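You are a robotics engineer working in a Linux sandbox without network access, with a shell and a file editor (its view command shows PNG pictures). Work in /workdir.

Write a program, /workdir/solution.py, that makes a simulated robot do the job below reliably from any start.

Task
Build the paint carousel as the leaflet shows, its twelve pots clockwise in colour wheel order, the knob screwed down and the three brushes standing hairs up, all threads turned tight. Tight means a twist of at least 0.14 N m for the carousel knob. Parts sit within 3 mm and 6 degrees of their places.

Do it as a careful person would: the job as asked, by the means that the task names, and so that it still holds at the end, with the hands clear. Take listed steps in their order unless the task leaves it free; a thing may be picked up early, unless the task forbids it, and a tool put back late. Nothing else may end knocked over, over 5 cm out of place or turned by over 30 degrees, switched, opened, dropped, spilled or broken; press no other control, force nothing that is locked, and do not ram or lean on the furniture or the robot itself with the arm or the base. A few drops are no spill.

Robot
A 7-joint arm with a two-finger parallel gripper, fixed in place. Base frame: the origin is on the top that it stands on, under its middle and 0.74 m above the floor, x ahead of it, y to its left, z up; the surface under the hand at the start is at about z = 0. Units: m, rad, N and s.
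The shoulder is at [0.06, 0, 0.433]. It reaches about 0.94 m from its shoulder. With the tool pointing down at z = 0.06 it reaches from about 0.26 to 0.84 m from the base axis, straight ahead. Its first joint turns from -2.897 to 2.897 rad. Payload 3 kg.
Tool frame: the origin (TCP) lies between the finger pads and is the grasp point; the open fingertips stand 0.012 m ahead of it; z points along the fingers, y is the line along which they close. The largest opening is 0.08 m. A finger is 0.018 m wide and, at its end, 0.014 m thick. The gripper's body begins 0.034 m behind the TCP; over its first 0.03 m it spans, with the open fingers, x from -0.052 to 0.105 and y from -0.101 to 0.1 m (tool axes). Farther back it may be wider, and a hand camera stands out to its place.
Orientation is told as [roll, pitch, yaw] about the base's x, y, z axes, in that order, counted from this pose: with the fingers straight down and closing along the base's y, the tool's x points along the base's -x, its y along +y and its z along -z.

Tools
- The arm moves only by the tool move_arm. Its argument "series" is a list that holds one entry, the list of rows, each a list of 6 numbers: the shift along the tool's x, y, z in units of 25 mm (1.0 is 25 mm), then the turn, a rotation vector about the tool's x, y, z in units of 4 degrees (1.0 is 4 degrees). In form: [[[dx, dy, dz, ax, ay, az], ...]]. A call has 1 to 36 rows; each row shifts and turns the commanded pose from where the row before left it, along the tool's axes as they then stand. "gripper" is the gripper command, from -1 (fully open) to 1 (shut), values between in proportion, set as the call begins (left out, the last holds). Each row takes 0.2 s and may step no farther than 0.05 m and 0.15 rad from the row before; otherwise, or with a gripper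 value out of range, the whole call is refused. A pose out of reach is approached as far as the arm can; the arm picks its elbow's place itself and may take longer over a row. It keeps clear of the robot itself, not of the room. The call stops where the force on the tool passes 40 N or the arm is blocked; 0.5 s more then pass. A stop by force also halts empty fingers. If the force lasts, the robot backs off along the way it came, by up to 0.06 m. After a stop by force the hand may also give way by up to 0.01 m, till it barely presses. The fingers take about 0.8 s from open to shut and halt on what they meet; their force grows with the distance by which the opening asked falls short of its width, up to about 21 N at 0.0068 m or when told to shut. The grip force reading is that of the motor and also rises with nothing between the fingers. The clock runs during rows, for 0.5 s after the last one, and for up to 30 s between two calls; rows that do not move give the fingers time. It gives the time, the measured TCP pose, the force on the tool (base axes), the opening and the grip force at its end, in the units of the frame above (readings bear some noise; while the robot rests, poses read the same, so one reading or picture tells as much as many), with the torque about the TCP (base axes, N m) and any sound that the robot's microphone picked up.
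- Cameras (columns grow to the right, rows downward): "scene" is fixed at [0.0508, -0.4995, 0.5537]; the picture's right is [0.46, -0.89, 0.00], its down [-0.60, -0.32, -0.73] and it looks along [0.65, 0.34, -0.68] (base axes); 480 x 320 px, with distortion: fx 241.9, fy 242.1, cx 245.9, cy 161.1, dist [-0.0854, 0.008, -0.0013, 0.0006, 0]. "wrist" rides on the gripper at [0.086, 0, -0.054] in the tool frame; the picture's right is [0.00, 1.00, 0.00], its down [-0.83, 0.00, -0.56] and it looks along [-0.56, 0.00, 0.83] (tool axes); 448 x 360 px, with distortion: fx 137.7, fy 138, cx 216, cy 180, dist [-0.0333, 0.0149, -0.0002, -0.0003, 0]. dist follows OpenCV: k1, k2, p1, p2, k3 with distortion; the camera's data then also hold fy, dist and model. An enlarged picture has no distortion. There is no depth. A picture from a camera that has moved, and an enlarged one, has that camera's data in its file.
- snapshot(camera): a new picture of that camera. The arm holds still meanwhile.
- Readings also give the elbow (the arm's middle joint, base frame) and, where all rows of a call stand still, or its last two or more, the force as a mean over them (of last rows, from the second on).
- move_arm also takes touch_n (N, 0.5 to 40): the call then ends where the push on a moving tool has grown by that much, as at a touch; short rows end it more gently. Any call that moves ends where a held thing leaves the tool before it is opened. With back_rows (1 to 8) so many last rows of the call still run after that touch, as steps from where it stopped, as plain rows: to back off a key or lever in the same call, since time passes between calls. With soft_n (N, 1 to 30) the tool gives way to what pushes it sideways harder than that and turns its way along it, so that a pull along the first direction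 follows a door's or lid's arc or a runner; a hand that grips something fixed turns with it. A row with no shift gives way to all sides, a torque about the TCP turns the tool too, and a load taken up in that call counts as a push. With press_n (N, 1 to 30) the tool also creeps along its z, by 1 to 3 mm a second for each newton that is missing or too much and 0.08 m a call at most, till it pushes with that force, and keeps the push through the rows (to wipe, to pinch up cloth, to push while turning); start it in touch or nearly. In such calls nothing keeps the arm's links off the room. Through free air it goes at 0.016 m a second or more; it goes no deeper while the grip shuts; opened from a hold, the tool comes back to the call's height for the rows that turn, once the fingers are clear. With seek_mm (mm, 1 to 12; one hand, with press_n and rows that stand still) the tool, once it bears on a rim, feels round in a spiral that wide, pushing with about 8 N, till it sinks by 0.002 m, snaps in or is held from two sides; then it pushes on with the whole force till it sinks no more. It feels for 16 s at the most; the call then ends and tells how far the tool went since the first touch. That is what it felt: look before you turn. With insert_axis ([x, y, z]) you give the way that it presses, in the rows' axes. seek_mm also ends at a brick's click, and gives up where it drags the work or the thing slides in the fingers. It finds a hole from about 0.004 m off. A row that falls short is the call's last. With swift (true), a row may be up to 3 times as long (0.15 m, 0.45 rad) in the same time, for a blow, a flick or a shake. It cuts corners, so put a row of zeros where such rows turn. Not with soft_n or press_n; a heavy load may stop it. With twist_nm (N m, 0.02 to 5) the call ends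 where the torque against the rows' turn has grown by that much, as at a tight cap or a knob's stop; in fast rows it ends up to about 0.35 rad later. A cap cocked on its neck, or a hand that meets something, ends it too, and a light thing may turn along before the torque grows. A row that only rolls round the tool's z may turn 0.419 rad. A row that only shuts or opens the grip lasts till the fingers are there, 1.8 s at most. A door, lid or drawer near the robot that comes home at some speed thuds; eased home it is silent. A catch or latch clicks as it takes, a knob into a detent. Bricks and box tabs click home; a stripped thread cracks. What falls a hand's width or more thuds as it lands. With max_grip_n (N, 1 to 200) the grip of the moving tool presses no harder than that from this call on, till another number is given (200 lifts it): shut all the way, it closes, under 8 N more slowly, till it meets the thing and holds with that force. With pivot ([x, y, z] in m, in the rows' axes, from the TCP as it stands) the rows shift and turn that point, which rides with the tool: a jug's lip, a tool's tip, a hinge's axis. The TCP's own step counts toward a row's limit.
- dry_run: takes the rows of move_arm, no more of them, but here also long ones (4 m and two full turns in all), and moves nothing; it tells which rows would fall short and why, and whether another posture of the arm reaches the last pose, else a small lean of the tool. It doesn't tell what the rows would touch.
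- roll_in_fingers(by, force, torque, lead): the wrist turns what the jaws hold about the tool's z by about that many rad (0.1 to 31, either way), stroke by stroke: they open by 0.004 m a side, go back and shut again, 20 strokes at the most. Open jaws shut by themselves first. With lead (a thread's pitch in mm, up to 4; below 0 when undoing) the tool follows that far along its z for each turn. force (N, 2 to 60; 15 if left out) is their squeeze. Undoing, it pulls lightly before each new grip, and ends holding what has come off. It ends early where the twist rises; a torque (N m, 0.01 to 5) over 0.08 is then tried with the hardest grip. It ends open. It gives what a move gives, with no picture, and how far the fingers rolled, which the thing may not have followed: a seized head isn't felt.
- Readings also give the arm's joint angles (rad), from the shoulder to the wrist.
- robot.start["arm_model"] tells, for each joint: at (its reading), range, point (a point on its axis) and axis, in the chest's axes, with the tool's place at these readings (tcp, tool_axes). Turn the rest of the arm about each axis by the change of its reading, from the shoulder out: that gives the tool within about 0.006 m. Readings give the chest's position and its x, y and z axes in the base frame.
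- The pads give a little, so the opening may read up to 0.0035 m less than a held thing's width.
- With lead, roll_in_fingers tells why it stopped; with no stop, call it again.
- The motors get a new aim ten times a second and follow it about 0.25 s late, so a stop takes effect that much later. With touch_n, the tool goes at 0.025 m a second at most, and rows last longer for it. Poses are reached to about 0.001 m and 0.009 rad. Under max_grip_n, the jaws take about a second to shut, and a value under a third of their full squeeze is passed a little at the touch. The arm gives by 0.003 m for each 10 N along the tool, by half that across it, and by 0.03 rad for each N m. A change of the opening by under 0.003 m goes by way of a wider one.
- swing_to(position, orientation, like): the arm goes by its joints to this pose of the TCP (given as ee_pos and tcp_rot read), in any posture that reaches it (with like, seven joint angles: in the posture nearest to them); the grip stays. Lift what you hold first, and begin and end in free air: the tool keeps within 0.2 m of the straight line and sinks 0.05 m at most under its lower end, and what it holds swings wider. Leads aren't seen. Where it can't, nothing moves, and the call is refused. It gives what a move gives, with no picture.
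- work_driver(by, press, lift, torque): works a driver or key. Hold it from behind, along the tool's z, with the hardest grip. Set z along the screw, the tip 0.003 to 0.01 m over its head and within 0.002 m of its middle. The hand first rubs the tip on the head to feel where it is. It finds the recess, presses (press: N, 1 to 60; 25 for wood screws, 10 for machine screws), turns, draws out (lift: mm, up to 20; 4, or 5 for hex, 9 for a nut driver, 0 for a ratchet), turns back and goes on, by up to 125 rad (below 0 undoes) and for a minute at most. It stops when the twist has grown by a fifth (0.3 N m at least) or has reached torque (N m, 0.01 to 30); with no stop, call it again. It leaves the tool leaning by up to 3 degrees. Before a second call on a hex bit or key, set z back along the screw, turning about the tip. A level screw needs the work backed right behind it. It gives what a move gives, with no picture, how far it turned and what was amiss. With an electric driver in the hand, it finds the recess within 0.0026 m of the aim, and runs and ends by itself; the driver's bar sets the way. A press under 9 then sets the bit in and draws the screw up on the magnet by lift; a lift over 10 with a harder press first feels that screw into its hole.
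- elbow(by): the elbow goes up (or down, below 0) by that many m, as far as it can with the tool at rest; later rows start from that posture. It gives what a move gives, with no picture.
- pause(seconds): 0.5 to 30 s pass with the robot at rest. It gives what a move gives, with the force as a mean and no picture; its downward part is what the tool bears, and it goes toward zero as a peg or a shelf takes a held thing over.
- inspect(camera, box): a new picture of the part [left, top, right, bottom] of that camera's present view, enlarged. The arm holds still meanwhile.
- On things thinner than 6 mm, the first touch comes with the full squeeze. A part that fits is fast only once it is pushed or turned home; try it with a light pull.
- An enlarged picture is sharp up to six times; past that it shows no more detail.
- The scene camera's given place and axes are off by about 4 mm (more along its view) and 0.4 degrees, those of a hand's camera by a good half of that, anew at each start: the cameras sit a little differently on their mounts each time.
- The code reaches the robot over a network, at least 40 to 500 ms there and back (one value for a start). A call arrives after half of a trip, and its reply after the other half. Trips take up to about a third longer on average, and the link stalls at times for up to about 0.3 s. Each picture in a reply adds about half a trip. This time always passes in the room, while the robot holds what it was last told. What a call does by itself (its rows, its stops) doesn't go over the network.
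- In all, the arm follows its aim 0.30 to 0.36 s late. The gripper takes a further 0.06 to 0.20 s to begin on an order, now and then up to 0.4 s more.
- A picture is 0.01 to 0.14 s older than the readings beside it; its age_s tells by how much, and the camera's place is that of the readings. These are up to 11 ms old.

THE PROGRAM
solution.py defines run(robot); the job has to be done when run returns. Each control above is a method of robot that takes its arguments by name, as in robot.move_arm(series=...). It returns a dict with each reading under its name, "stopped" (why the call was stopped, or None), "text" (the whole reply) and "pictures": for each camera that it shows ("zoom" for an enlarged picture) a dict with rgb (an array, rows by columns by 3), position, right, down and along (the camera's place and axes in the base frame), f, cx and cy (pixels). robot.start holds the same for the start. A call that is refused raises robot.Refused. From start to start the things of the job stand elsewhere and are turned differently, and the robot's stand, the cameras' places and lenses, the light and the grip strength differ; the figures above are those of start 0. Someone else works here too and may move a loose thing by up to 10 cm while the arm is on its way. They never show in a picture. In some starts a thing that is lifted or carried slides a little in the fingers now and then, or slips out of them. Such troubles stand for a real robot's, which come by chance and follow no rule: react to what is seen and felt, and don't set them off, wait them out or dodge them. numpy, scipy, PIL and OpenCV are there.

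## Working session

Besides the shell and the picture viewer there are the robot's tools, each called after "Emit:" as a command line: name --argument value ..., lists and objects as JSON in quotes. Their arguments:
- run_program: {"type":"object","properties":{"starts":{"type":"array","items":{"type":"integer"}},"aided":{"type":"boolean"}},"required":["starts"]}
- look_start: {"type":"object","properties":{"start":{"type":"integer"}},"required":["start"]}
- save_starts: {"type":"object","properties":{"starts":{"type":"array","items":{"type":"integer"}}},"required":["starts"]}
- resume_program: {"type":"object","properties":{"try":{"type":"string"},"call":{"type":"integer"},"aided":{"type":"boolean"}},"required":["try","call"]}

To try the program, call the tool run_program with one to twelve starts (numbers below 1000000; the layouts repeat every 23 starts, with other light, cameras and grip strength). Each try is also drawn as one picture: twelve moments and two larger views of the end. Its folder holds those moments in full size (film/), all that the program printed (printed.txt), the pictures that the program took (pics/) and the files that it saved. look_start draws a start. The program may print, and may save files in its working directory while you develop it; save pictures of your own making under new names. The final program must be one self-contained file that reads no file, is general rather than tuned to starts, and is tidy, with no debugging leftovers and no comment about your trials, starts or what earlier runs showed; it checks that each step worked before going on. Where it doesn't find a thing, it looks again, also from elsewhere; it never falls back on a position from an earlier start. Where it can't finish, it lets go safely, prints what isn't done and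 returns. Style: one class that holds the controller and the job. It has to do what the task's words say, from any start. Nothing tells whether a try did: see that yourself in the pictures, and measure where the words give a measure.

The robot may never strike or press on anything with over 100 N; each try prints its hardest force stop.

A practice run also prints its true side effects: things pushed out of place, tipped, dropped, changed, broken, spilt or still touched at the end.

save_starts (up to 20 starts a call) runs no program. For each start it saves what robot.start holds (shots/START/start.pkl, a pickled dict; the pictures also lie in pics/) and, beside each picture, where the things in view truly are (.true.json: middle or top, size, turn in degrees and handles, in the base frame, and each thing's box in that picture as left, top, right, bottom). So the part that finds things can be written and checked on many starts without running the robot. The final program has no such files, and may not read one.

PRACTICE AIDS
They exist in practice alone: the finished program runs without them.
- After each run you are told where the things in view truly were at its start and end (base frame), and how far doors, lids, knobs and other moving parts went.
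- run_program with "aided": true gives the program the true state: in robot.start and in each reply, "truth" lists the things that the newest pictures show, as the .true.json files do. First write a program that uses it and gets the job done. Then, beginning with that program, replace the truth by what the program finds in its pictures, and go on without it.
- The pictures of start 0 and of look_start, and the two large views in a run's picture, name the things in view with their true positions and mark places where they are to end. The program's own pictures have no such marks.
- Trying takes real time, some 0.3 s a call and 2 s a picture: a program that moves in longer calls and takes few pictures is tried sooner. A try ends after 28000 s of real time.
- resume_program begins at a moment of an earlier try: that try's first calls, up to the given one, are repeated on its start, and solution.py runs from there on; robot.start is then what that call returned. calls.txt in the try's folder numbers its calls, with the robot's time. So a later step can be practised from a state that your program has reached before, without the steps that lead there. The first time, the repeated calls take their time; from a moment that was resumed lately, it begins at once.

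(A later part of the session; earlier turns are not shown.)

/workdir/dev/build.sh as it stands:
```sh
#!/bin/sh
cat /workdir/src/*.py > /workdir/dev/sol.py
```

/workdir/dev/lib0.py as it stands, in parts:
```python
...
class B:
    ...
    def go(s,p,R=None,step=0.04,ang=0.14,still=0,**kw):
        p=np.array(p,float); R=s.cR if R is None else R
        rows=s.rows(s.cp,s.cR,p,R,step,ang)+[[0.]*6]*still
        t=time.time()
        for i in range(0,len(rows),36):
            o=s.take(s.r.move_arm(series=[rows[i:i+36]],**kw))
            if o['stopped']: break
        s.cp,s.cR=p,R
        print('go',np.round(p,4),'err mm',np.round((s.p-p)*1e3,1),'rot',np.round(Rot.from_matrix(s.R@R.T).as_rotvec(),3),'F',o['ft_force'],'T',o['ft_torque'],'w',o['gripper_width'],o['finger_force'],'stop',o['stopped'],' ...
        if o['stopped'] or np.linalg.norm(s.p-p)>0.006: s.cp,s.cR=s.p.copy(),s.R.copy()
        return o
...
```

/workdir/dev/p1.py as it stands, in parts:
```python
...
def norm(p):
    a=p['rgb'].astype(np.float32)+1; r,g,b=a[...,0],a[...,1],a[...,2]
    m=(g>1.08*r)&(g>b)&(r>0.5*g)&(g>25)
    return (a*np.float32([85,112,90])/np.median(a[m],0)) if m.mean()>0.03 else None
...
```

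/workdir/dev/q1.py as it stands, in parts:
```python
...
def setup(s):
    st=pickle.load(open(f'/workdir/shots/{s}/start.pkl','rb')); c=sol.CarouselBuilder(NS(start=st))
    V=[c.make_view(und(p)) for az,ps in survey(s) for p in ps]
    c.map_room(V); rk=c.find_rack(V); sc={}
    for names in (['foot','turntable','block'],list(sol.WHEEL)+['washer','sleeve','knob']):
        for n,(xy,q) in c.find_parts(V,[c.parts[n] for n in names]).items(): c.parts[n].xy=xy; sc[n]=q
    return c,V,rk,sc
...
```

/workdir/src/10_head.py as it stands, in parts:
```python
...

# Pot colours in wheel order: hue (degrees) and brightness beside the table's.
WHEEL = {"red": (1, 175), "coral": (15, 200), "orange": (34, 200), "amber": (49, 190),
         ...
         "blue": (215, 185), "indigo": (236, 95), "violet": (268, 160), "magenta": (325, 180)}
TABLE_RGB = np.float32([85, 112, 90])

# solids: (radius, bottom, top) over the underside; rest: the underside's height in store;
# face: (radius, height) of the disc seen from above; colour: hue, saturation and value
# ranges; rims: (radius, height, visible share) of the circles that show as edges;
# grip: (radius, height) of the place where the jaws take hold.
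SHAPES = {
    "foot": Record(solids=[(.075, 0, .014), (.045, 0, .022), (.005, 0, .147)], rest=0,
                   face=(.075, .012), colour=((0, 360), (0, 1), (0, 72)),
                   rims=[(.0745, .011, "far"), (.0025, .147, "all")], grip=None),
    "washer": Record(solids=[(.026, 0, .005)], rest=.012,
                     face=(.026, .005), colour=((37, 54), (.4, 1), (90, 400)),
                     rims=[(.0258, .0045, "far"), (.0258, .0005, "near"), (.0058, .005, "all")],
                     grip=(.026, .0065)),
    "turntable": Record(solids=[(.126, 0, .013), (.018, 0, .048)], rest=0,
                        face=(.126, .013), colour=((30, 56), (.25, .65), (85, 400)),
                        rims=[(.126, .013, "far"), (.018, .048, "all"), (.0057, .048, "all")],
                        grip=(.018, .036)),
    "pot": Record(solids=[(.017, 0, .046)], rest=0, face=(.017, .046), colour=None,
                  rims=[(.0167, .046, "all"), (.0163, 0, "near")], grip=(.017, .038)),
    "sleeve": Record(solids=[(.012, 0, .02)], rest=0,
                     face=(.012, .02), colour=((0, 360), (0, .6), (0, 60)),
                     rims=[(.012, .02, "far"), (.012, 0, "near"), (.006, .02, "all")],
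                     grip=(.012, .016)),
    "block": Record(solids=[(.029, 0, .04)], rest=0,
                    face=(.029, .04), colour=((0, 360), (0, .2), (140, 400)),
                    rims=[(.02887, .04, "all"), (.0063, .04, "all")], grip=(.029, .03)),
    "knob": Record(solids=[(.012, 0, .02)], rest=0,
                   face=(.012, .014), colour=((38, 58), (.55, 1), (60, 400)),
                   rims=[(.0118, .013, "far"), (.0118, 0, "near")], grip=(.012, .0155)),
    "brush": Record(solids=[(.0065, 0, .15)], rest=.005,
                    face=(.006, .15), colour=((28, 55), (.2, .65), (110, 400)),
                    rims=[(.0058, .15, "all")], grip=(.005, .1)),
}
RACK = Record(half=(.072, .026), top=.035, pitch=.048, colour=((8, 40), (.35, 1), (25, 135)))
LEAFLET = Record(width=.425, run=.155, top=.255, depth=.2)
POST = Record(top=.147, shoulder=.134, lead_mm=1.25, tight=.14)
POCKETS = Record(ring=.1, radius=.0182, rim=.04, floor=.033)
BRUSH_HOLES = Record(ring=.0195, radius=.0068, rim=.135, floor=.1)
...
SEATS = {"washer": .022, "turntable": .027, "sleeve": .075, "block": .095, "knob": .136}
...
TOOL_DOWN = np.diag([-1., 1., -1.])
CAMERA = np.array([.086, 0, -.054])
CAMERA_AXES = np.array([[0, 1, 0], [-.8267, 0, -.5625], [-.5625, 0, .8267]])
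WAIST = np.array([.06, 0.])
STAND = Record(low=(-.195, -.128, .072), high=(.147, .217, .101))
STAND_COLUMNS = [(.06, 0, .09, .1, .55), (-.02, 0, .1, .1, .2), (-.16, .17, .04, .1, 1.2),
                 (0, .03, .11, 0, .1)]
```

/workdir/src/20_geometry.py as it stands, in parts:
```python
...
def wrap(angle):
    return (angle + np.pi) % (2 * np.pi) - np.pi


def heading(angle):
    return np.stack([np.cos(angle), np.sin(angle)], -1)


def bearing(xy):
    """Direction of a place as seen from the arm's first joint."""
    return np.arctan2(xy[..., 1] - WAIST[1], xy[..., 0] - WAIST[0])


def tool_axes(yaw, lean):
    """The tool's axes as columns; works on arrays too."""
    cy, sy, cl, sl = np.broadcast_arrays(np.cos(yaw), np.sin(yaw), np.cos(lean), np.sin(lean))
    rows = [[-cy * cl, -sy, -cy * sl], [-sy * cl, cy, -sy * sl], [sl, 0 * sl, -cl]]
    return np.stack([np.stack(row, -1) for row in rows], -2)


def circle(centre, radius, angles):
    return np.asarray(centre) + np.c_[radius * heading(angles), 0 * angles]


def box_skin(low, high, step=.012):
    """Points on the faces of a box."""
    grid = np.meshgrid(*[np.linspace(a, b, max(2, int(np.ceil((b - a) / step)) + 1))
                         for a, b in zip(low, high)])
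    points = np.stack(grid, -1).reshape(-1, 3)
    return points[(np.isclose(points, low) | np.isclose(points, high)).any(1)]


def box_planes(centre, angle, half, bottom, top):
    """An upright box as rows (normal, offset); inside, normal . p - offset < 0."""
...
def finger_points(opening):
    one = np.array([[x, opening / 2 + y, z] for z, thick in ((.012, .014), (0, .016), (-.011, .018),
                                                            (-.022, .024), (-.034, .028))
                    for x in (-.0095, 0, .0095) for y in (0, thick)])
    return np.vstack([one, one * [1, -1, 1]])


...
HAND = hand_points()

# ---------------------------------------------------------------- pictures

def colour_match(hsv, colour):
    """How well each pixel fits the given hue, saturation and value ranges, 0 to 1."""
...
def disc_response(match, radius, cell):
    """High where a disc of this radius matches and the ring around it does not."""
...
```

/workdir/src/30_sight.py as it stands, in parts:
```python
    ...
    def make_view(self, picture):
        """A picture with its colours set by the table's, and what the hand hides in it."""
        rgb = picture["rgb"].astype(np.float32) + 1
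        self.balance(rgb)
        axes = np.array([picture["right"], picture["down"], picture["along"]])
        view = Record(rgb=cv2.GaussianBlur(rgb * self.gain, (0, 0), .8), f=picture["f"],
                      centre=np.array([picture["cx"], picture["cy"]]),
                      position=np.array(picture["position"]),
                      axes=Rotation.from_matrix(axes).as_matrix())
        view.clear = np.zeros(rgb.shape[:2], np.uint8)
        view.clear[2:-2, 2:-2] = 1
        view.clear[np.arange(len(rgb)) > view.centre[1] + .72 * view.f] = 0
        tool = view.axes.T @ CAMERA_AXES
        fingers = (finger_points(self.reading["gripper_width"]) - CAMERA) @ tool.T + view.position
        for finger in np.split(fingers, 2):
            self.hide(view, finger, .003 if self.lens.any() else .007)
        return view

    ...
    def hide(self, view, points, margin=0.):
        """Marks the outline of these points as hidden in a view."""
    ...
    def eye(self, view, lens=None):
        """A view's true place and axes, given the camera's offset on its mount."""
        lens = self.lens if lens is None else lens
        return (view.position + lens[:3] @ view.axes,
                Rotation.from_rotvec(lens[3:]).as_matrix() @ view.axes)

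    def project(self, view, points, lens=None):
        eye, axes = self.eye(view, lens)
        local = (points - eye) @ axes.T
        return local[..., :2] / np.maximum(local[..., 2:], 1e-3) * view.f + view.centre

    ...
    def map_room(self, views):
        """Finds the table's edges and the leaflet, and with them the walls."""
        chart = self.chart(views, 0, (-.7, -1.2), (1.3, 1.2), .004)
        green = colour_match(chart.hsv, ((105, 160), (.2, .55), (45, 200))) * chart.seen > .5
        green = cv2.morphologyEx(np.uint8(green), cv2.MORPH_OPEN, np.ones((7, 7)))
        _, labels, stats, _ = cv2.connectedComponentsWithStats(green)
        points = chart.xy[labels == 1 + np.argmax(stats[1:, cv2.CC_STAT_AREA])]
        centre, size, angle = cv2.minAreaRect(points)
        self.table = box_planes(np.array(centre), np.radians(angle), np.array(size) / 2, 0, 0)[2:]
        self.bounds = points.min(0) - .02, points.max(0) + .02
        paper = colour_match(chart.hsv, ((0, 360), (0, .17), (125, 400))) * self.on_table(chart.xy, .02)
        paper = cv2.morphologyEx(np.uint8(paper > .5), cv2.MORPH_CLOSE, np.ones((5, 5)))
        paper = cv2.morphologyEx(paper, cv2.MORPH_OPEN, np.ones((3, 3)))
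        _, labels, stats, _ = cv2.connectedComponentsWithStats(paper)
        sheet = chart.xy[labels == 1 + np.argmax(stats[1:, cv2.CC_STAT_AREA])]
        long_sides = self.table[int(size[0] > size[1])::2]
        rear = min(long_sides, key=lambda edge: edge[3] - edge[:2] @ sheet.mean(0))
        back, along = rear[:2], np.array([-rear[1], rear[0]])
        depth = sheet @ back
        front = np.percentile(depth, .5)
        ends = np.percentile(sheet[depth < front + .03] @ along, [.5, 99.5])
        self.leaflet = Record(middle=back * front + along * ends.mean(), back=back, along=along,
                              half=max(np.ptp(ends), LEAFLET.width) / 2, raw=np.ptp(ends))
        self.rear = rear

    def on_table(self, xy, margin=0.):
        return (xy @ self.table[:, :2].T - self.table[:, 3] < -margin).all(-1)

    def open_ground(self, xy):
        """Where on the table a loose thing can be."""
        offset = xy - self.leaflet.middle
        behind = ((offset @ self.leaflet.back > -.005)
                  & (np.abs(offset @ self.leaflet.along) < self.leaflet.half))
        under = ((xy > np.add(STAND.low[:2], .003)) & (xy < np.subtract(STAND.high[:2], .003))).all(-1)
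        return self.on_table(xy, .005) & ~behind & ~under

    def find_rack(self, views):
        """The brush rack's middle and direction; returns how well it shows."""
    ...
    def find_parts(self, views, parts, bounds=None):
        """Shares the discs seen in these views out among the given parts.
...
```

View /workdir/view/m1.png

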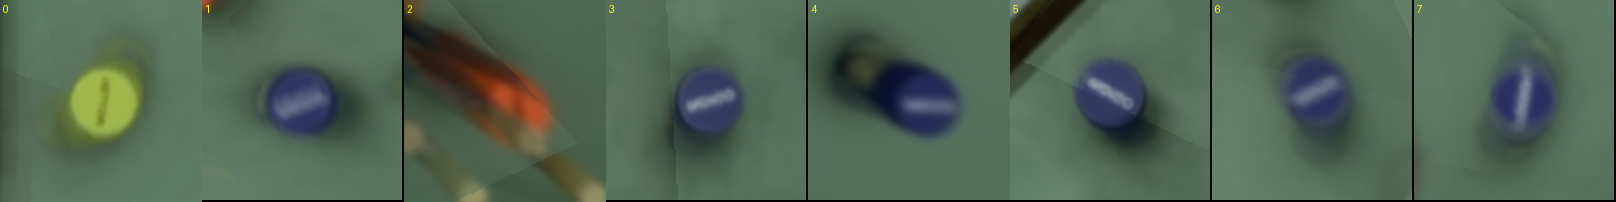

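```bash
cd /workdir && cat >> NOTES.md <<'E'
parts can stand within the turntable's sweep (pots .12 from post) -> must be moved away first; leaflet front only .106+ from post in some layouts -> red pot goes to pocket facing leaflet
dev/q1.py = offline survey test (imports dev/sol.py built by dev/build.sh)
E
python - <<'E'
import re
p='/workdir/src/10_head.py'; s=open(p).read()
a=s.index('# Pot colours in wheel order'); b=s.index('TABLE_RGB')
s=s[:a]+'''# Colours are ranges of hue, saturation and value, with the table scaled to TABLE_RGB.
WHEEL = {"red": ((-2, 5), (.45, 1), (100, 300)), "coral": ((13, 19), (.45, 1), (115, 340)),
         "orange": ((30, 38), (.5, 1), (120, 340)), "amber": ((45, 53), (.55, 1), (115, 320)),
         "yellow": ((57, 71), (.5, 1), (125, 350)), "lime": ((79, 86), (.55, 1), (115, 320)),
         "green": ((131, 141), (.5, 1), (75, 210)), "teal": ((172, 181), (.5, 1), (85, 260)),
         "blue": ((211, 219), (.5, 1), (110, 320)), "indigo": ((226, 243), (.28, 1), (45, 160)),
         "violet": ((263, 274), (.38, 1), (90, 270)), "magenta": ((321, 330), (.45, 1), (105, 300))}
'''+s[b:]
s=s.replace('''face: (radius, height) of the disc seen from above; colour: hue, saturation and value
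# ranges; rims: (radius, height, visible share) of the circles that show as edges;
# grip: (radius, height) of the place where the jaws take hold.''','''face: (radius, height) of the disc seen from above; rims: (radius, height, visible share)
# of the circles that show as edges; grip: (radius, height) of the place where the jaws take
# hold; free: the lift that takes it off what it stands on; leans: the hand's, best first.''')
s=s.replace('''# solids: (radius''','''UPRIGHT = (0, .25, -.25, .45, -.45, .72, .85, 1.0)
LEANING = (.72, .85, .45, .25, 0, -.25, -.45)

# solids: (radius''')
s=s.replace('rims=[(.0745, .011, "far"), (.0025, .147, "all")], grip=None)','rims=[(.0025, .147, "all")])')
s=s.replace('grip=(.026, .0065))','grip=(.026, .0065), free=.012, leans=LEANING)')
s=s.replace('grip=(.018, .036))','grip=(.018, .036), free=.006, leans=LEANING)')
s=s.replace('(.0163, 0, "near")], grip=(.017, .038))','(.0163, 0, "near")],\n                  grip=(.017, .038), free=.008, leans=UPRIGHT)')
s=s.replace('grip=(.012, .016))','grip=(.012, .016), free=.008, leans=LEANING)')
s=s.replace('(.0063, .04, "all")], grip=(.029, .03))','(.0063, .04, "all")],\n                    grip=(.029, .03), free=.008, leans=LEANING)')
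s=s.replace('(.0118, 0, "near")], grip=(.012, .0155))','(.0118, 0, "near")],\n                   grip=(.012, .0155), free=.008, leans=UPRIGHT)')
s=s.replace('rims=[(.0058, .15, "all")], grip=(.005, .1))','rims=[(.0058, .15, "all"), (.0048, 0, "near")],\n                    grip=(.005, .1), free=.036, leans=(.72, .85, 1.0))')
s=s.replace('''                 (0, .03, .11, 0, .1)]
''','''                 (0, .03, .11, 0, .1)]
MIN_GAP = .003
''')
open(p,'w').write(s)
E
cat >> src/20_geometry.py <<'E'


def outline(rims, eye):
    """Points and tangents of an upright part's rims that show from eye, in its own frame."""
    toward, away = np.arctan2(eye[1], eye[0]), np.hypot(eye[0], eye[1])
    points, tangents = [], []
    for radius, height, share in rims:
        half = np.arccos(min(1, radius / max(away, 1e-6)))
        if share == "near" and half < .3:
            continue
        angles = toward + {"all": np.linspace(0, 2 * np.pi, 48, endpoint=False),
                           "far": np.linspace(half, 2 * np.pi - half, 36),
                           "near": np.linspace(-half, half, 24) * .85}[share]
        points.append(circle([0, 0, height], radius, angles))
        tangents.append(circle([0, 0, 0], 1, angles + np.pi / 2))
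    return np.vstack(points), np.vstack(tangents)


def ring_outline(centres, radius):
    """Points and tangents of level circles about these centres."""
    angles = np.arange(32) * np.pi / 16
    return (np.vstack([circle(centre, radius, angles) for centre in centres]),
            np.tile(circle([0, 0, 0], 1, angles + np.pi / 2), (len(centres), 1)))


def joined(*outlines):
    return tuple(np.vstack(column) for column in zip(*outlines))


def turn_z(angle):
    return Rotation.from_rotvec([0, 0, angle]).as_matrix()
E
cat > src/25_class.py <<'E'


class CarouselBuilder:
    """The controller and the job.  A step that fails raises RuntimeError."""

    def __init__(self, robot):
        self.robot = robot
        self.model = {key: np.array(value, float) for key, value in robot.start["arm_model"].items()}
        self.chest = np.array(robot.start["chest position"])
        self.lens = np.zeros(6)
        self.tint = self.rack = self.peg = self.held = self.wheel_angle = None
        self.gain = np.ones(3, np.float32)
        self.parts = {}
        for name in ("foot", "washer", "turntable", *WHEEL, "sleeve", "block", "knob",
                     "brush 1", "brush 2", "brush 3"):
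            kind = "pot" if name in WHEEL else name.split()[0]
            shape = SHAPES[kind]
            self.parts[name] = Record(name=name, kind=kind, shape=shape, xy=None, z=shape.rest,
                                      colour=WHEEL.get(name, shape.colour), state="loose")
        self.foot = self.parts["foot"]
        self.pots = [self.parts[name] for name in WHEEL]
        self.brushes = [part for part in self.parts.values() if part.kind == "brush"]
        self.read(robot.start)

    def loose(self):
        """The parts that lie about on the table."""
        return [part for part in self.parts.values()
                if part.state == "loose" and part.kind not in ("foot", "brush")]
E
cat > src/27_arm.py <<'E'

    # ------------------------------------------------------------ the arm and what it must miss

    def forward(self, joints):
        """For rows of joint angles: the tool's place and axes, and each joint's point and axis."""
        model, count = self.model, len(joints)
        turn, shift = np.tile(np.eye(3), (count, 1, 1)), np.tile(self.chest, (count, 1))
        points, axes = [], []
        for k, (point, axis) in enumerate(zip(model["point"], model["axis"])):
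            points.append(turn @ point + shift)
            axes.append(turn @ axis)
            turn = turn @ Rotation.from_rotvec(np.outer(joints[:, k] - model["at"][k], axis)).as_matrix()
            shift = points[-1] - turn @ point
        return turn @ model["tcp"] + shift, turn @ model["tool_axes"].T, np.stack(points, 1), np.stack(axes, 1)

    def inverse(self, poses):
        """Joint angles with the elbow high, and whether they reach each pose."""
        goal, side = tool_axes(poses[:, 3], poses[:, 4]), bearing(poses)
        joints = np.tile([0, .4, 0, 2.0, 0, .7, 0], (len(poses), 1))
        joints[:, 0], joints[:, 6] = side, side - poses[:, 3]
        low, high = self.model["range"].T + [[.06], [-.06]]
        for step in range(45):
            tcp, tool, points, axes = self.forward(joints)
            twist = Rotation.from_matrix(goal @ tool.transpose(0, 2, 1)).as_rotvec()
            error = np.c_[poses[:, :3] - tcp, .3 * twist]
            jacobian = np.concatenate([np.cross(axes, tcp[:, None] - points), .3 * axes], 2)
            pull = np.array([0, 0, 1, 0, .02, 0, 0]) * (2e-3 if step < 33 else 0)
            normal = jacobian @ jacobian.transpose(0, 2, 1) + np.diag(pull + (2e-3 if step < 15 else 2e-4))
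            change = np.linalg.solve(normal, jacobian @ error[..., None] - (pull * joints)[..., None])[..., 0]
            joints = np.clip(joints + np.clip(change, -.3, .3), low, high)
        return joints, np.linalg.norm(error, axis=1) < .001

    def obstacles(self, skip=()):
        """Upright cylinders (x, y, radius, bottom, top) and convex blocks (rows of planes)."""
        cylinders = list(STAND_COLUMNS)
        for part in self.parts.values():
            if part.xy is not None and part.state != "held" and part.name not in skip:
                cylinders += [(*part.xy, r, part.z + z0, part.z + z1) for r, z0, z1 in part.shape.solids]
        if self.peg is not None and "washer" not in skip:
            cylinders.append((*self.peg, .016, 0, .019))
        low, high = np.array(STAND.low), np.array(STAND.high)
        blocks = [box_planes((low + high)[:2] / 2, 0, (high - low)[:2] / 2, low[2], high[2])]
        if self.rack and "rack" not in skip:
            blocks.append(box_planes(self.rack.xy, self.rack.angle, RACK.half, 0, RACK.top))
        sheet = self.leaflet
        slope = np.r_[-sheet.back * LEAFLET.top, LEAFLET.run] / np.hypot(LEAFLET.top, LEAFLET.run)
        stand = box_planes(sheet.middle + sheet.back * LEAFLET.depth / 2, np.arctan2(*sheet.back[::-1]),
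                           (LEAFLET.depth / 2, sheet.half), 0, LEAFLET.top)
        blocks.append(np.vstack([stand, np.r_[slope, slope[:2] @ sheet.middle]]))
        return cylinders, blocks + [-wall[None] for wall in self.walls]

    def gaps(self, points, radii=0., skip=()):
        """For each row of points, its distance from each obstacle, up to 0.05."""
        cylinders, blocks = self.obstacles(skip)
        points = points.astype(np.float32)
        radii = np.broadcast_to(np.float32(radii), points.shape[1:2])
        low, high = points.min(0) - radii[:, None] - .05, points.max(0) + radii[:, None] + .05
        result = np.full((len(points), len(cylinders) + len(blocks)), .05)
        for k, (x, y, radius, bottom, top) in enumerate(cylinders):
            near = ((low < [x + radius, y + radius, top]) & (high > [x - radius, y - radius, bottom])).all(1)
            if near.any():
                p = points[:, near]
                across = np.hypot(p[..., 0] - x, p[..., 1] - y) - radius
                along = np.maximum(bottom - p[..., 2], p[..., 2] - top)
                distance = np.where((across > 0) & (along > 0), np.hypot(across, along),
                                    np.maximum(across, along))
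                result[:, k] = (distance - radii[near]).min(1)
        for k, planes in enumerate(blocks, len(cylinders)):
            distance = np.max([points @ plane[:3] - plane[3] for plane in np.float32(planes)], 0)
            result[:, k] = (distance - radii).min(1)
        return np.minimum(result, .05)

    def hand_gaps(self, tcp, tool, opening, load=None, skip=()):
        """Distances of the hand, and of what it holds, from each obstacle and the table."""
        local = np.vstack([HAND, finger_points(opening)] + ([] if load is None else [load]))
        points = local @ tool.transpose(0, 2, 1) + tcp[:, None]
        return np.c_[self.gaps(points, skip=skip), points[:, :len(HAND), 2].min(1).clip(max=.05)]

    def pose_gaps(self, poses, opening, load=None, skip=()):
        return self.hand_gaps(poses[:, :3], tool_axes(poses[:, 3], poses[:, 4]), opening, load, skip)

    def arm_gaps(self, joints):
        """The least distance of forearm and wrist from any obstacle or the table."""
        _, _, points, axes = self.forward(joints)
        elbow, wrist, last, along, side = points[:, 3], points[:, 5], points[:, 6], axes[:, 4], axes[:, 5]
        last = last + axes[:, 6] * np.sum((wrist - last) * axes[:, 6], 1, keepdims=True)
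        balls = [(elbow, .085), (wrist - .3 * along, .075), (wrist - .22 * along, .065), (wrist, .06),
                 (last, .052), (last + .04 * axes[:, 6], .05), (last - .045 * axes[:, 6], .052)]
        balls += [(wrist + sign * .075 * side - back * along, radius)
                  for sign in (-1, 1) for back, radius in ((0, .055), (.08, .045), (.15, .04))]
        centres, radii = np.stack([ball[0] for ball in balls], 1), np.array([ball[1] for ball in balls])
        return np.minimum(self.gaps(centres, radii).min(1), (centres[..., 2] - radii).min(1))

    def load_points(self, part, hold):
        """The skin of a part in the tool frame, held as given."""
        skin = [circle([0, 0, z], radius, np.linspace(0, 2 * np.pi, int(8 + 500 * radius), endpoint=False))
                for radius, z0, z1 in part.shape.solids for z in np.linspace(z0, z1, int(2 + 40 * (z1 - z0)))]
        return (np.vstack(skin) - hold.offset) @ tool_axes(0., hold.lean)

    def load(self):
        return self.load_points(self.held, self.hold) if self.held else None
E
cat > src/40_measure.py <<'E'

    # ------------------------------------------------------------ measuring

    def snap(self, point=None, radius=0.):
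        """A wrist picture, enlarged about a ball in the room, or of the whole view."""
        size, optics = np.array([448, 360]), self.robot.start["pictures"]["wrist"]
        low, half = np.zeros(2), size / 2
        if point is not None:
            local = CAMERA_AXES @ (self.axes.T @ (point - self.tcp) - CAMERA)
            depth = max(local[2], .02)
            stretch = np.linalg.norm(local) / depth
            half = size / 2 * np.clip(radius * stretch / depth * optics["f"] / 180, 1 / 6, 1)
            middle = local[:2] / depth * optics["f"] + [optics["cx"], optics["cy"]]
            low = np.clip(middle - half, 0, size - 2 * half)
        box = [int(round(edge)) for edge in (*low, *(low + 2 * half))]
        return self.make_view(self.robot.inspect(camera="wrist", box=box)["pictures"]["zoom"])

    def edges(self, view, points, tangents, reach, lens=None):
        """The strongest edge across the outline near each point: pixels, normals, weights."""
        pixels = self.project(view, points, lens)
        along = self.project(view, points + 1e-4 * tangents, lens) - pixels
        along /= np.linalg.norm(along, axis=1, keepdims=True) + 1e-12
        normals = np.c_[along[:, 1], -along[:, 0]]
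        steps = np.arange(-reach - 1, reach + 1.01, .5)
        profile = 0
        for shift in (-1, 0, 1):
            where = np.float32(pixels[:, None] + shift * along[:, None] + steps[:, None] * normals[:, None])
            profile += cv2.remap(view.rgb, where[..., 0], where[..., 1], cv2.INTER_LINEAR,
                                 borderMode=cv2.BORDER_REPLICATE) / 3
        slope = np.linalg.norm(profile[:, 2:] - profile[:, :-2], axis=2) / (profile[:, 1:-1].mean(2) + 60)
        steps, rows = steps[1:-1], np.arange(len(points))
        best = 1 + np.argmax((slope * np.exp(-.5 * (steps / reach)**2))[:, 1:-1], 1)
        before, peak, after = (slope[rows, best + k] for k in (-1, 0, 1))
        offsets = steps[best] + .5 * np.clip(.5 * (before - after) / np.minimum(before - 2 * peak + after, -1e-9), -1, 1)
        index = np.int32(np.clip(pixels.round(), 0, np.array(view.clear.shape[::-1]) - 1))
        visible = view.clear[index[:, 1], index[:, 0]] > 0
        weights = visible * (peak >= before) * (peak >= after) * np.minimum(peak / .05, 1)
        return Record(pixels=pixels + offsets[:, None] * normals, normals=normals, weights=weights,
                      offsets=offsets, visible=visible)

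    def fit(self, views, outlines, place, guess, reaches=(.002, .001, .0005), spread=None, free_lens=False):
        """Moves an outline onto the edges in the views.

        place(x) gives the outline's turn and shift for the unknowns x; with free_lens the last
        six of them are the camera's offset.  spread holds them near the guess.  Returns x and
        the share of the visible outline that lies on an edge.
        """
        x = guess = np.array(guess, float)

        def lens(x):
            return x[-6:] if free_lens else self.lens

        def posed(x):
            turn, shift = place(x)
            return [(points @ turn.T + shift, tangents @ turn.T) for points, tangents in outlines]

        def find(x, reach):
            return [self.edges(view, points, tangents, max(2., round(reach * scale)), lens(x))
                    for view, (points, tangents), scale in zip(views, posed(x), scales)]

        def misses(x):
            rows = [((self.project(view, points, lens(x)) - edge.pixels) * edge.normals).sum(1) * edge.weights
                    for view, (points, _), edge in zip(views, posed(x), found)]
            return np.concatenate(rows + ([] if spread is None else [(x - guess) / spread]))

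        scales = [view.f / np.linalg.norm(points.mean(0) - view.position)
                  for view, (points, _) in zip(views, posed(x))]
        for reach in reaches:
            found = find(x, reach)
            x = least_squares(misses, x, loss="cauchy", x_scale=1e-3, max_nfev=12,
                              f_scale=max(.6, reach * np.mean(scales) / 4)).x
        support = [np.sum(edge.weights * (np.abs(edge.offsets) < max(1.2, .0005 * scale)))
                   / max(edge.visible.sum(), 20) for edge, scale in zip(find(x, .001), scales)]
        return x, min(support)

    def locate(self, view, part, xy, z, window=.012):
        """An upright part near xy with its underside at z: its exact xy, or None."""
        radius, height = part.shape.face
        cell, margin = max(.0005, radius / 60), window + radius * 1.1 + .012
        chart = self.chart([view], z + height, xy - margin, xy + margin, cell)
        response = disc_response(colour_match(chart.hsv, part.colour), radius, cell)
        response *= np.linalg.norm(chart.xy - xy, axis=-1) < window
        if response.max() < .25:
            return None
        rough = chart.xy[response > response.max() - .02].mean(0)
        shown = outline(part.shape.rims, self.eye(view)[0] - np.r_[rough, z])
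        found, support = self.fit([view], [shown], lambda x: (np.eye(3), np.r_[x, z]), rough,
                                  (max(.002, radius / 20), .0015, .001, .0005))
        return found if support > .3 else None

    def calibrate(self):
        """Finds the camera's offset on its mount from views all round the brush block."""
        block, views = self.parts["block"], []
        for k, turn in enumerate(np.linspace(-1.5, 3.2, 6)):
            lean, height, back = (.35, .17, 0) if k % 2 else (0, .27, .1)
            try:
                self.look_down(block.xy, height, lean, back, turn)
            except RuntimeError:
                continue
            views.append(self.snap(np.r_[block.xy, .04], .05))
        rough = [self.find_parts([view], [block], (block.xy - .07, block.xy + .07)) for view in views]
        places = [self.locate(view, block, found["block"][0], 0) if found else None
                  for view, found in zip(views, rough)]
        views = [view for view, xy in zip(views, places) if xy is not None]
        if len(views) < 4:
            raise RuntimeError("the brush block was not seen from enough sides")
        rim = ring_outline([[0, 0, .04]], block.shape.rims[0][0])
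        guess = np.r_[np.mean([xy for xy in places if xy is not None], 0), self.lens]
        x, support = self.fit(views, [rim] * len(views), lambda x: (np.eye(3), np.r_[x[:2], 0]), guess,
                              (.012, .008, .005, .003, .002, .001, .0005, .0005),
                              np.r_[1, 1, [.004] * 3, [.006] * 3], free_lens=True)
        if support < .6:
            raise RuntimeError("the views of the brush block disagree")
        block.xy, self.lens = x[:2], x[2:]

    def fit_leaflet(self, views):
        """Sets the leaflet's lower edge exactly, and the walls behind and beside the table."""
        sheet = self.leaflet
        edge = np.c_[np.linspace(-.19, .19, 60)[:, None] * sheet.along, np.zeros(60)]
        line = edge, np.tile(np.r_[sheet.along, 0], (60, 1))
        x, _ = self.fit(views, [line] * len(views),
                        lambda x: (turn_z(x[1]), np.r_[sheet.middle + x[0] * sheet.back, 0]),
                        (0, 0), (.012, .006, .003), (.01, .03))
        turn = turn_z(x[1])[:2, :2]
        sheet.middle, sheet.back, sheet.along = sheet.middle + x[0] * sheet.back, turn @ sheet.back, turn @ sheet.along
        self.walls[0] = np.r_[sheet.back, 0, sheet.back @ sheet.middle + LEAFLET.depth]

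    def refresh(self):
        """Takes in the whole view and follows the loose parts that were moved."""
        view = self.snap()
        self.hide_tall(view)
        middle = self.tcp[:2]
        near = [part for part in self.loose() if part.xy is not None
                and np.linalg.norm(part.xy - middle) < .4]
        moved = False
        if near:
            for name, (xy, score) in self.find_parts([view], near, (middle - .34, middle + .34)).items():
                part = self.parts[name]
                if score > .6 and .012 < np.linalg.norm(xy - part.xy) < .15:
                    part.xy, moved = xy, True
        return moved

    def hide_tall(self, view):
        """Hides the stand, the held part and the growing carousel in a view."""
        self.hide(view, box_skin(STAND.low, STAND.high, 1))
        if self.held:
            self.hide(view, self.load() @ self.axes.T + self.tcp, .002)
        for part in self.parts.values():
            if part.state == "mounted":
                self.hide_part(view, part)

    def hide_part(self, view, part):
        for radius, z0, z1 in part.shape.solids:
            self.hide(view, ring_outline([[*part.xy, part.z + z] for z in (z0, z1)], radius + .002)[0])

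    def measure_post(self):
        """Finds the post's tip from above, and what now lies around it."""
        self.look_down(self.foot.xy, .3)
        view = self.snap()
        found = self.find_parts([view], [self.foot], (self.foot.xy - .24, self.foot.xy + .24))
        if self.parts["turntable"].state != "mounted":
            if not found:
                raise RuntimeError("the foot is not where it was")
            if np.linalg.norm(found["foot"][0] - self.foot.xy) > .015:
                self.foot.xy = found["foot"][0]
                self.look_down(self.foot.xy, .3)
        self.refresh()
        view = self.snap(np.r_[self.foot.xy, POST.top], .02)
        chart = self.chart([view], POST.top, self.foot.xy - .025, self.foot.xy + .025, .0004)
        response = disc_response(chart.hsv[..., 2] * (1 - chart.hsv[..., 1]), .0035, .0004)
        response *= np.linalg.norm(chart.xy - self.foot.xy, axis=-1) < .008
        rough = chart.xy[response == response.max()][0]
        tip = ring_outline([[0, 0, POST.top]], self.foot.shape.rims[0][0])
        xy, support = self.fit([view], [tip], lambda x: (np.eye(3), np.r_[x, 0]), rough, (.001, .0005, .0005))
        if support < .4:
            raise RuntimeError("the post's tip does not show")
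        self.foot.xy = xy

    def measure_hold(self):
        """Measures how the held part sits between the fingers."""
        part, hold = self.held, self.hold
        middle = (np.array([0, 0, part.shape.solids[-1][2] / 2]) - hold.offset) @ tool_axes(0., hold.lean)
        size = max(np.hypot(radius, (z1 - z0) * .3) for radius, z0, z1 in part.shape.solids)
        view = self.snap(self.tcp + self.axes @ middle * (part.kind != "brush"), min(size + .012, .06))
        tool = view.axes.T @ CAMERA_AXES
        tcp = view.position - tool @ CAMERA
        tool = self.axes

        def place(x):
            turn = tool @ tool_axes(0., x[3]).T
            return turn, tcp - turn @ x[:3]

        best, start = None, np.r_[hold.offset, hold.lean]
        seeds = [(0, 0, 0)] + [(forward, up, tilt) for up in (0, .004, -.004, .008)
                               for forward in (0, .003, -.003) for tilt in (0, .12, -.12, .25, -.25)][1:]
        for forward, up, tilt in seeds:
            guess = start + [forward, 0, up, tilt]
            turn, shift = place(guess)
            shown = outline(part.shape.rims, (self.eye(view)[0] - shift) @ turn)
            x, support = self.fit([view], [shown], place, guess, spread=(.003, .0005, .001, .015))
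            if best is None or support > best[1] + .08:
                best = x, support
            if best[1] > .6:
                break
        if best[1] < .3:
            raise RuntimeError(f"the {part.name} does not sit properly in the hand")
        self.hold = Record(offset=best[0][:3], lean=best[0][3])

    def fit_turned(self, view, shown, period):
        """Fits an outline that is centred on the post and may be turned any way about it."""
        scores = []
        angles = np.arange(0, period, .0012 / np.linalg.norm(shown[0][:, :2], axis=1).mean())
        scale = view.f / (view.position[2] - shown[0][:, 2].mean())
        for angle in angles:
            turn = turn_z(angle)
            edge = self.edges(view, shown[0] @ turn.T + np.r_[self.foot.xy, 0], shown[1] @ turn.T,
                              max(2., round(.0012 * scale)))
            scores.append(edge.weights.sum() / max(edge.visible.sum(), 1))
        return angles[np.argmax(scores)]

    def read_wheel(self):
        """Looks down on the turntable: finds its pockets, and which pots sit in theirs."""
        self.look_down(self.foot.xy, .3)
        view = self.snap(np.r_[self.foot.xy, .06], .135)
        top, steps = POCKETS.floor + .046, -np.arange(12) * np.pi / 6
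        chart = self.chart([view], top, self.foot.xy - .14, self.foot.xy + .14, .001)
        angles = np.radians(np.arange(360))
        cells = np.int32((.14 + POCKETS.ring * heading(angles)) / .001)
        shows = np.array([disc_response(colour_match(chart.hsv, pot.colour), .017, .001)[cells[:, 1], cells[:, 0]]
                          for pot in self.pots])
        mounted = np.array([pot.state == "mounted" for pot in self.pots])
        if mounted.any():
            total = sum(np.roll(shows[k], 30 * k) for k in np.flatnonzero(mounted))
            angle = angles[np.argmax(total)]
        else:
            pockets = ring_outline(circle([0, 0, POCKETS.rim], POCKETS.ring, steps), POCKETS.radius)
            angle = self.fit_turned(view, pockets, np.pi / 6) + steps
            angle = angle[np.argmax(heading(angle) @ self.leaflet.back)]
        seated = mounted & (shows[np.arange(12), np.int32(np.degrees(angle + steps).round()) % 360] > .3)
        centres = circle([0, 0, 0], POCKETS.ring, steps)
        shown = joined(*[ring_outline([centre + [0, 0, top if full else POCKETS.rim]],
                                      .0167 if full else POCKETS.radius) for centre, full in zip(centres, seated)])
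        x, support = self.fit([view], [shown], lambda x: (turn_z(x[2]), np.r_[x[:2], 0]),
                              np.r_[self.foot.xy, angle], (.003, .002, .001, .001))
        if support < .3 or np.linalg.norm(x[:2] - self.foot.xy) > .004:
            raise RuntimeError("the turntable's pockets do not show")
        self.wheel_angle, self.pockets = x[2], x[:2] + POCKETS.ring * heading(x[2] + steps)
        for pot, pocket, full in zip(self.pots, self.pockets, seated):
            if full:
                pot.xy = pocket
        return view, seated

    def read_block(self):
        """Looks down on the mounted block: the places of its three brush holes."""
        self.look_down(self.foot.xy, .3)
        view = self.snap(np.r_[self.foot.xy, BRUSH_HOLES.rim], .04)
        for brush in self.brushes:
            if brush.state == "mounted":
                self.hide_part(view, brush)
        steps = np.arange(3) * 2 * np.pi / 3
        holes = ring_outline(circle([0, 0, BRUSH_HOLES.rim], BRUSH_HOLES.ring, steps), BRUSH_HOLES.radius)
        angle = self.fit_turned(view, holes, 2 * np.pi / 3)
        shown = joined(holes, ring_outline([[0, 0, BRUSH_HOLES.rim]], SHAPES["block"].rims[0][0]))
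        x, support = self.fit([view], [shown], lambda x: (turn_z(x[2]), np.r_[x[:2], 0]),
                              np.r_[self.foot.xy, angle])
        if support < .4 or np.linalg.norm(x[:2] - self.foot.xy) > .003:
            raise RuntimeError("the block's holes do not show")
        return x[:2] + BRUSH_HOLES.ring * heading(x[2] + steps)
E
cat > src/50_move.py <<'E'

    # ------------------------------------------------------------ moving

    def read(self, reading):
        """Takes in the robot's reply; notices when the held part has left the hand."""
        self.reading = reading
        self.tcp, self.joints = np.array(reading["ee_pos"]), np.array(reading["joint angles"])
        self.axes = Rotation.from_euler("xyz", reading["tcp_rot"]).as_matrix() @ TOOL_DOWN
        about = bearing(self.tcp) - self.joints[4] - self.joints[6]
        yaw = about + wrap(np.arctan2(-self.axes[0, 1], self.axes[1, 1]) - about)
        self.pose = np.r_[self.tcp, yaw, np.arctan2(self.axes[2, 0], -self.axes[2, 2])]
        self.opening = reading["gripper_width"]
        if self.held and self.opening < max(self.held.shape.grip[0], .005):
            part, self.held = self.held, None
            part.state, part.xy, part.z = "loose", None, part.shape.rest
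            raise RuntimeError(f"the {part.name} slipped out of the fingers")
        return reading

    def follow(self, poses, **options):
        """Runs the tool through closely spaced poses; False if it was stopped."""
        for first in range(0, len(poses), 36):
            rows, place, axes = [], self.tcp, self.axes
            for pose in poses[first:first + 36]:
                goal = tool_axes(pose[3], pose[4])
                turn = Rotation.from_matrix(axes.T @ goal).as_rotvec(degrees=True)
                rows.append([float(n) for n in (*((pose[:3] - place) @ axes / .025), *(turn / 4))])
                place, axes = pose[:3], goal
            if self.read(self.robot.move_arm(series=[rows], **options))["stopped"]:
                return False
            if np.linalg.norm(self.tcp - place) > .012:
                return False
        return True

    @staticmethod
    def line(start, end, step=.03):
        """Poses on the straight way from start (left out) to end."""
        count = max(np.linalg.norm(end[:3] - start[:3]) / step, np.linalg.norm(end[3:] - start[3:]) / .11, 1)
        return np.linspace(start, end, int(np.ceil(count)) + 1)[1:]

    @staticmethod
    def arc(start, end, step=.03):
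        """Poses on a way that curves round the arm's base."""
        polar = [np.r_[np.linalg.norm(pose[:2] - WAIST), bearing(pose), pose[2:]] for pose in (start, end)]
        change = polar[1] - polar[0]
        length = np.linalg.norm([change[0], change[1] * max(polar[0][0], polar[1][0]), change[2]])
        count = max(length / step, np.linalg.norm(change[3:]) / .11, 1)
        way = np.linspace(*polar, int(np.ceil(count)) + 1)[1:]
        return np.c_[WAIST + way[:, :1] * heading(way[:, 1]), way[:, 2:]]

    def go(self, pose):
        if not self.follow(self.line(self.pose, pose)):
            raise RuntimeError("the arm was held up")

    def feel(self, pose, step=.005, force=4.):
        """Moves slowly and stops at a touch; False if there was one."""
        return self.follow(self.line(self.pose, pose, step), touch_n=force)

    def settle(self, pose):
        """Takes out the arm's small errors at a pose."""
        for _ in range(3):
            if np.linalg.norm(self.tcp - pose[:3]) > .0003 or np.abs(self.pose[3:] - pose[3:]).max() > .004:
                self.follow(self.line(self.pose, pose))

    def set_jaws(self, opening):
        """Opens the jaws to a width; 0 shuts them hard."""
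        command = float(np.clip(1 - opening / .04, -1, 1))
        self.read(self.robot.move_arm(series=[[[0.] * 6] * 3], gripper=command))

    def swing(self, pose, joints):
        """Goes to a pose in the given posture, by the joints, if that way is clear."""
        way = np.linspace(self.joints, joints, 16)
        tcp, tool, _, _ = self.forward(way)
        if self.hand_gaps(tcp, tool, self.opening, self.load()).min() < .02 or self.arm_gaps(way).min() < .01:
            return False
        turn = Rotation.from_matrix(tool_axes(pose[3], pose[4]) @ TOOL_DOWN).as_euler("xyz")
        try:
            reading = self.robot.swing_to(position=pose[:3].tolist(), orientation=turn.tolist(),
                                          like=joints.tolist())
        except self.robot.Refused:
            return False
        return not self.read(reading)["stopped"]

    def travel(self, goal):
        """Goes up, across and down to a pose, as low as is safe."""
        load, start = self.load(), self.pose.copy()
        local = np.vstack([HAND, finger_points(self.opening)] + ([] if load is None else [load]))
        hang = max(-(local @ tool_axes(0., pose[4]).T)[:, 2].min() for pose in (start, goal))
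        far = np.linalg.norm(goal[:2] - start[:2]) > .02 or np.abs(goal[3:] - start[3:]).max() > .1
        for level in np.arange(min(start[2], goal[2]) if not far else .075 + hang, .56, .025):
            ends = [np.r_[pose[:2], max(level, pose[2]), pose[3:]] for pose in (start, goal)]
            way = self.arc(*ends, step=.015)
            least = self.pose_gaps(np.array(ends), self.opening, load).min(0)
            if np.any(self.pose_gaps(way, self.opening, load).min(0) < np.minimum(least * .8, .025)):
                continue
            joints, reached = self.inverse(way)
            if least.min() > MIN_GAP and reached[-1] and (self.arm_gaps(joints)[reached] > .02).all():
                break
        else:
            raise RuntimeError("there is no clear way for the arm")
        if ends[0][2] > start[2] + .002:
            self.go(ends[0])
        arrived = self.follow(self.arc(self.pose, ends[1]))
        if self.reading["stopped"] and np.linalg.norm(self.reading["ft_force"]) > 10:
            raise RuntimeError("the arm met something on its way")
        arrived &= np.abs(self.pose[3:] - goal[3:]).max() < .04
        if not arrived or np.abs(self.joints - joints[-1]).max() > .45:
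            if not self.swing(ends[1], joints[-1]) and not arrived:
                raise RuntimeError("the arm cannot get there")
        if np.linalg.norm(self.tcp - goal[:3]) > .002:
            self.go(goal)

    def look_down(self, xy, height, lean=.35, back=0., turn=None):
        """Puts the camera over a place, or back from it, at this height or the least one that is safe."""
        side = bearing(xy)
        turns = np.arange(-1.75, 3.4, .25)
        wish = self.pose[3] - bearing(self.pose) if turn is None else turn
        turns = turns[np.argsort(np.abs(turns - wish))][:None if turn is None else 5]
        for level in np.arange(height, .55, .04):
            yaws = side + turns
            camera = np.c_[xy - back * heading(yaws), level + 0 * yaws]
            poses = np.c_[camera - tool_axes(yaws, lean) @ CAMERA, yaws, lean + 0 * yaws]
            poses = poses[self.pose_gaps(poses, self.opening, self.load()).min(1) > .025]
            if len(poses):
                joints, reached = self.inverse(poses)
                poses = poses[reached & (self.arm_gaps(joints) > .025)]
            if len(poses):
                self.travel(poses[0])
                return
        raise RuntimeError("the camera cannot get a view from above")

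    # ------------------------------------------------------------ planning grips

    def way_out(self, pose, opening, load, lift, skip):
        """Poses that lead from a pose up into free air: a lift, maybe a step aside, then up."""
        local = np.vstack([HAND, finger_points(opening)] + ([] if load is None else [load]))
        clear = max(.068 - (local @ tool_axes(0., pose[4]).T)[:, 2].min(), pose[2] + lift + .03)
        asides = [np.zeros(2)] + [distance * heading(pose[3] + k * np.pi / 4)
                                  for distance in (.02, .045, .08, .12) for k in (4, 0, 3, 5, 1, 7, 2, 6)]
        best = None
        for aside in asides:
            for rise in (lift, lift + .02)[:1 + aside.any()]:
                corners = [pose + np.r_[0, 0, rise, 0, 0], pose + np.r_[aside, rise, 0, 0],
                           np.r_[pose[:2] + aside, clear, pose[3:]]]
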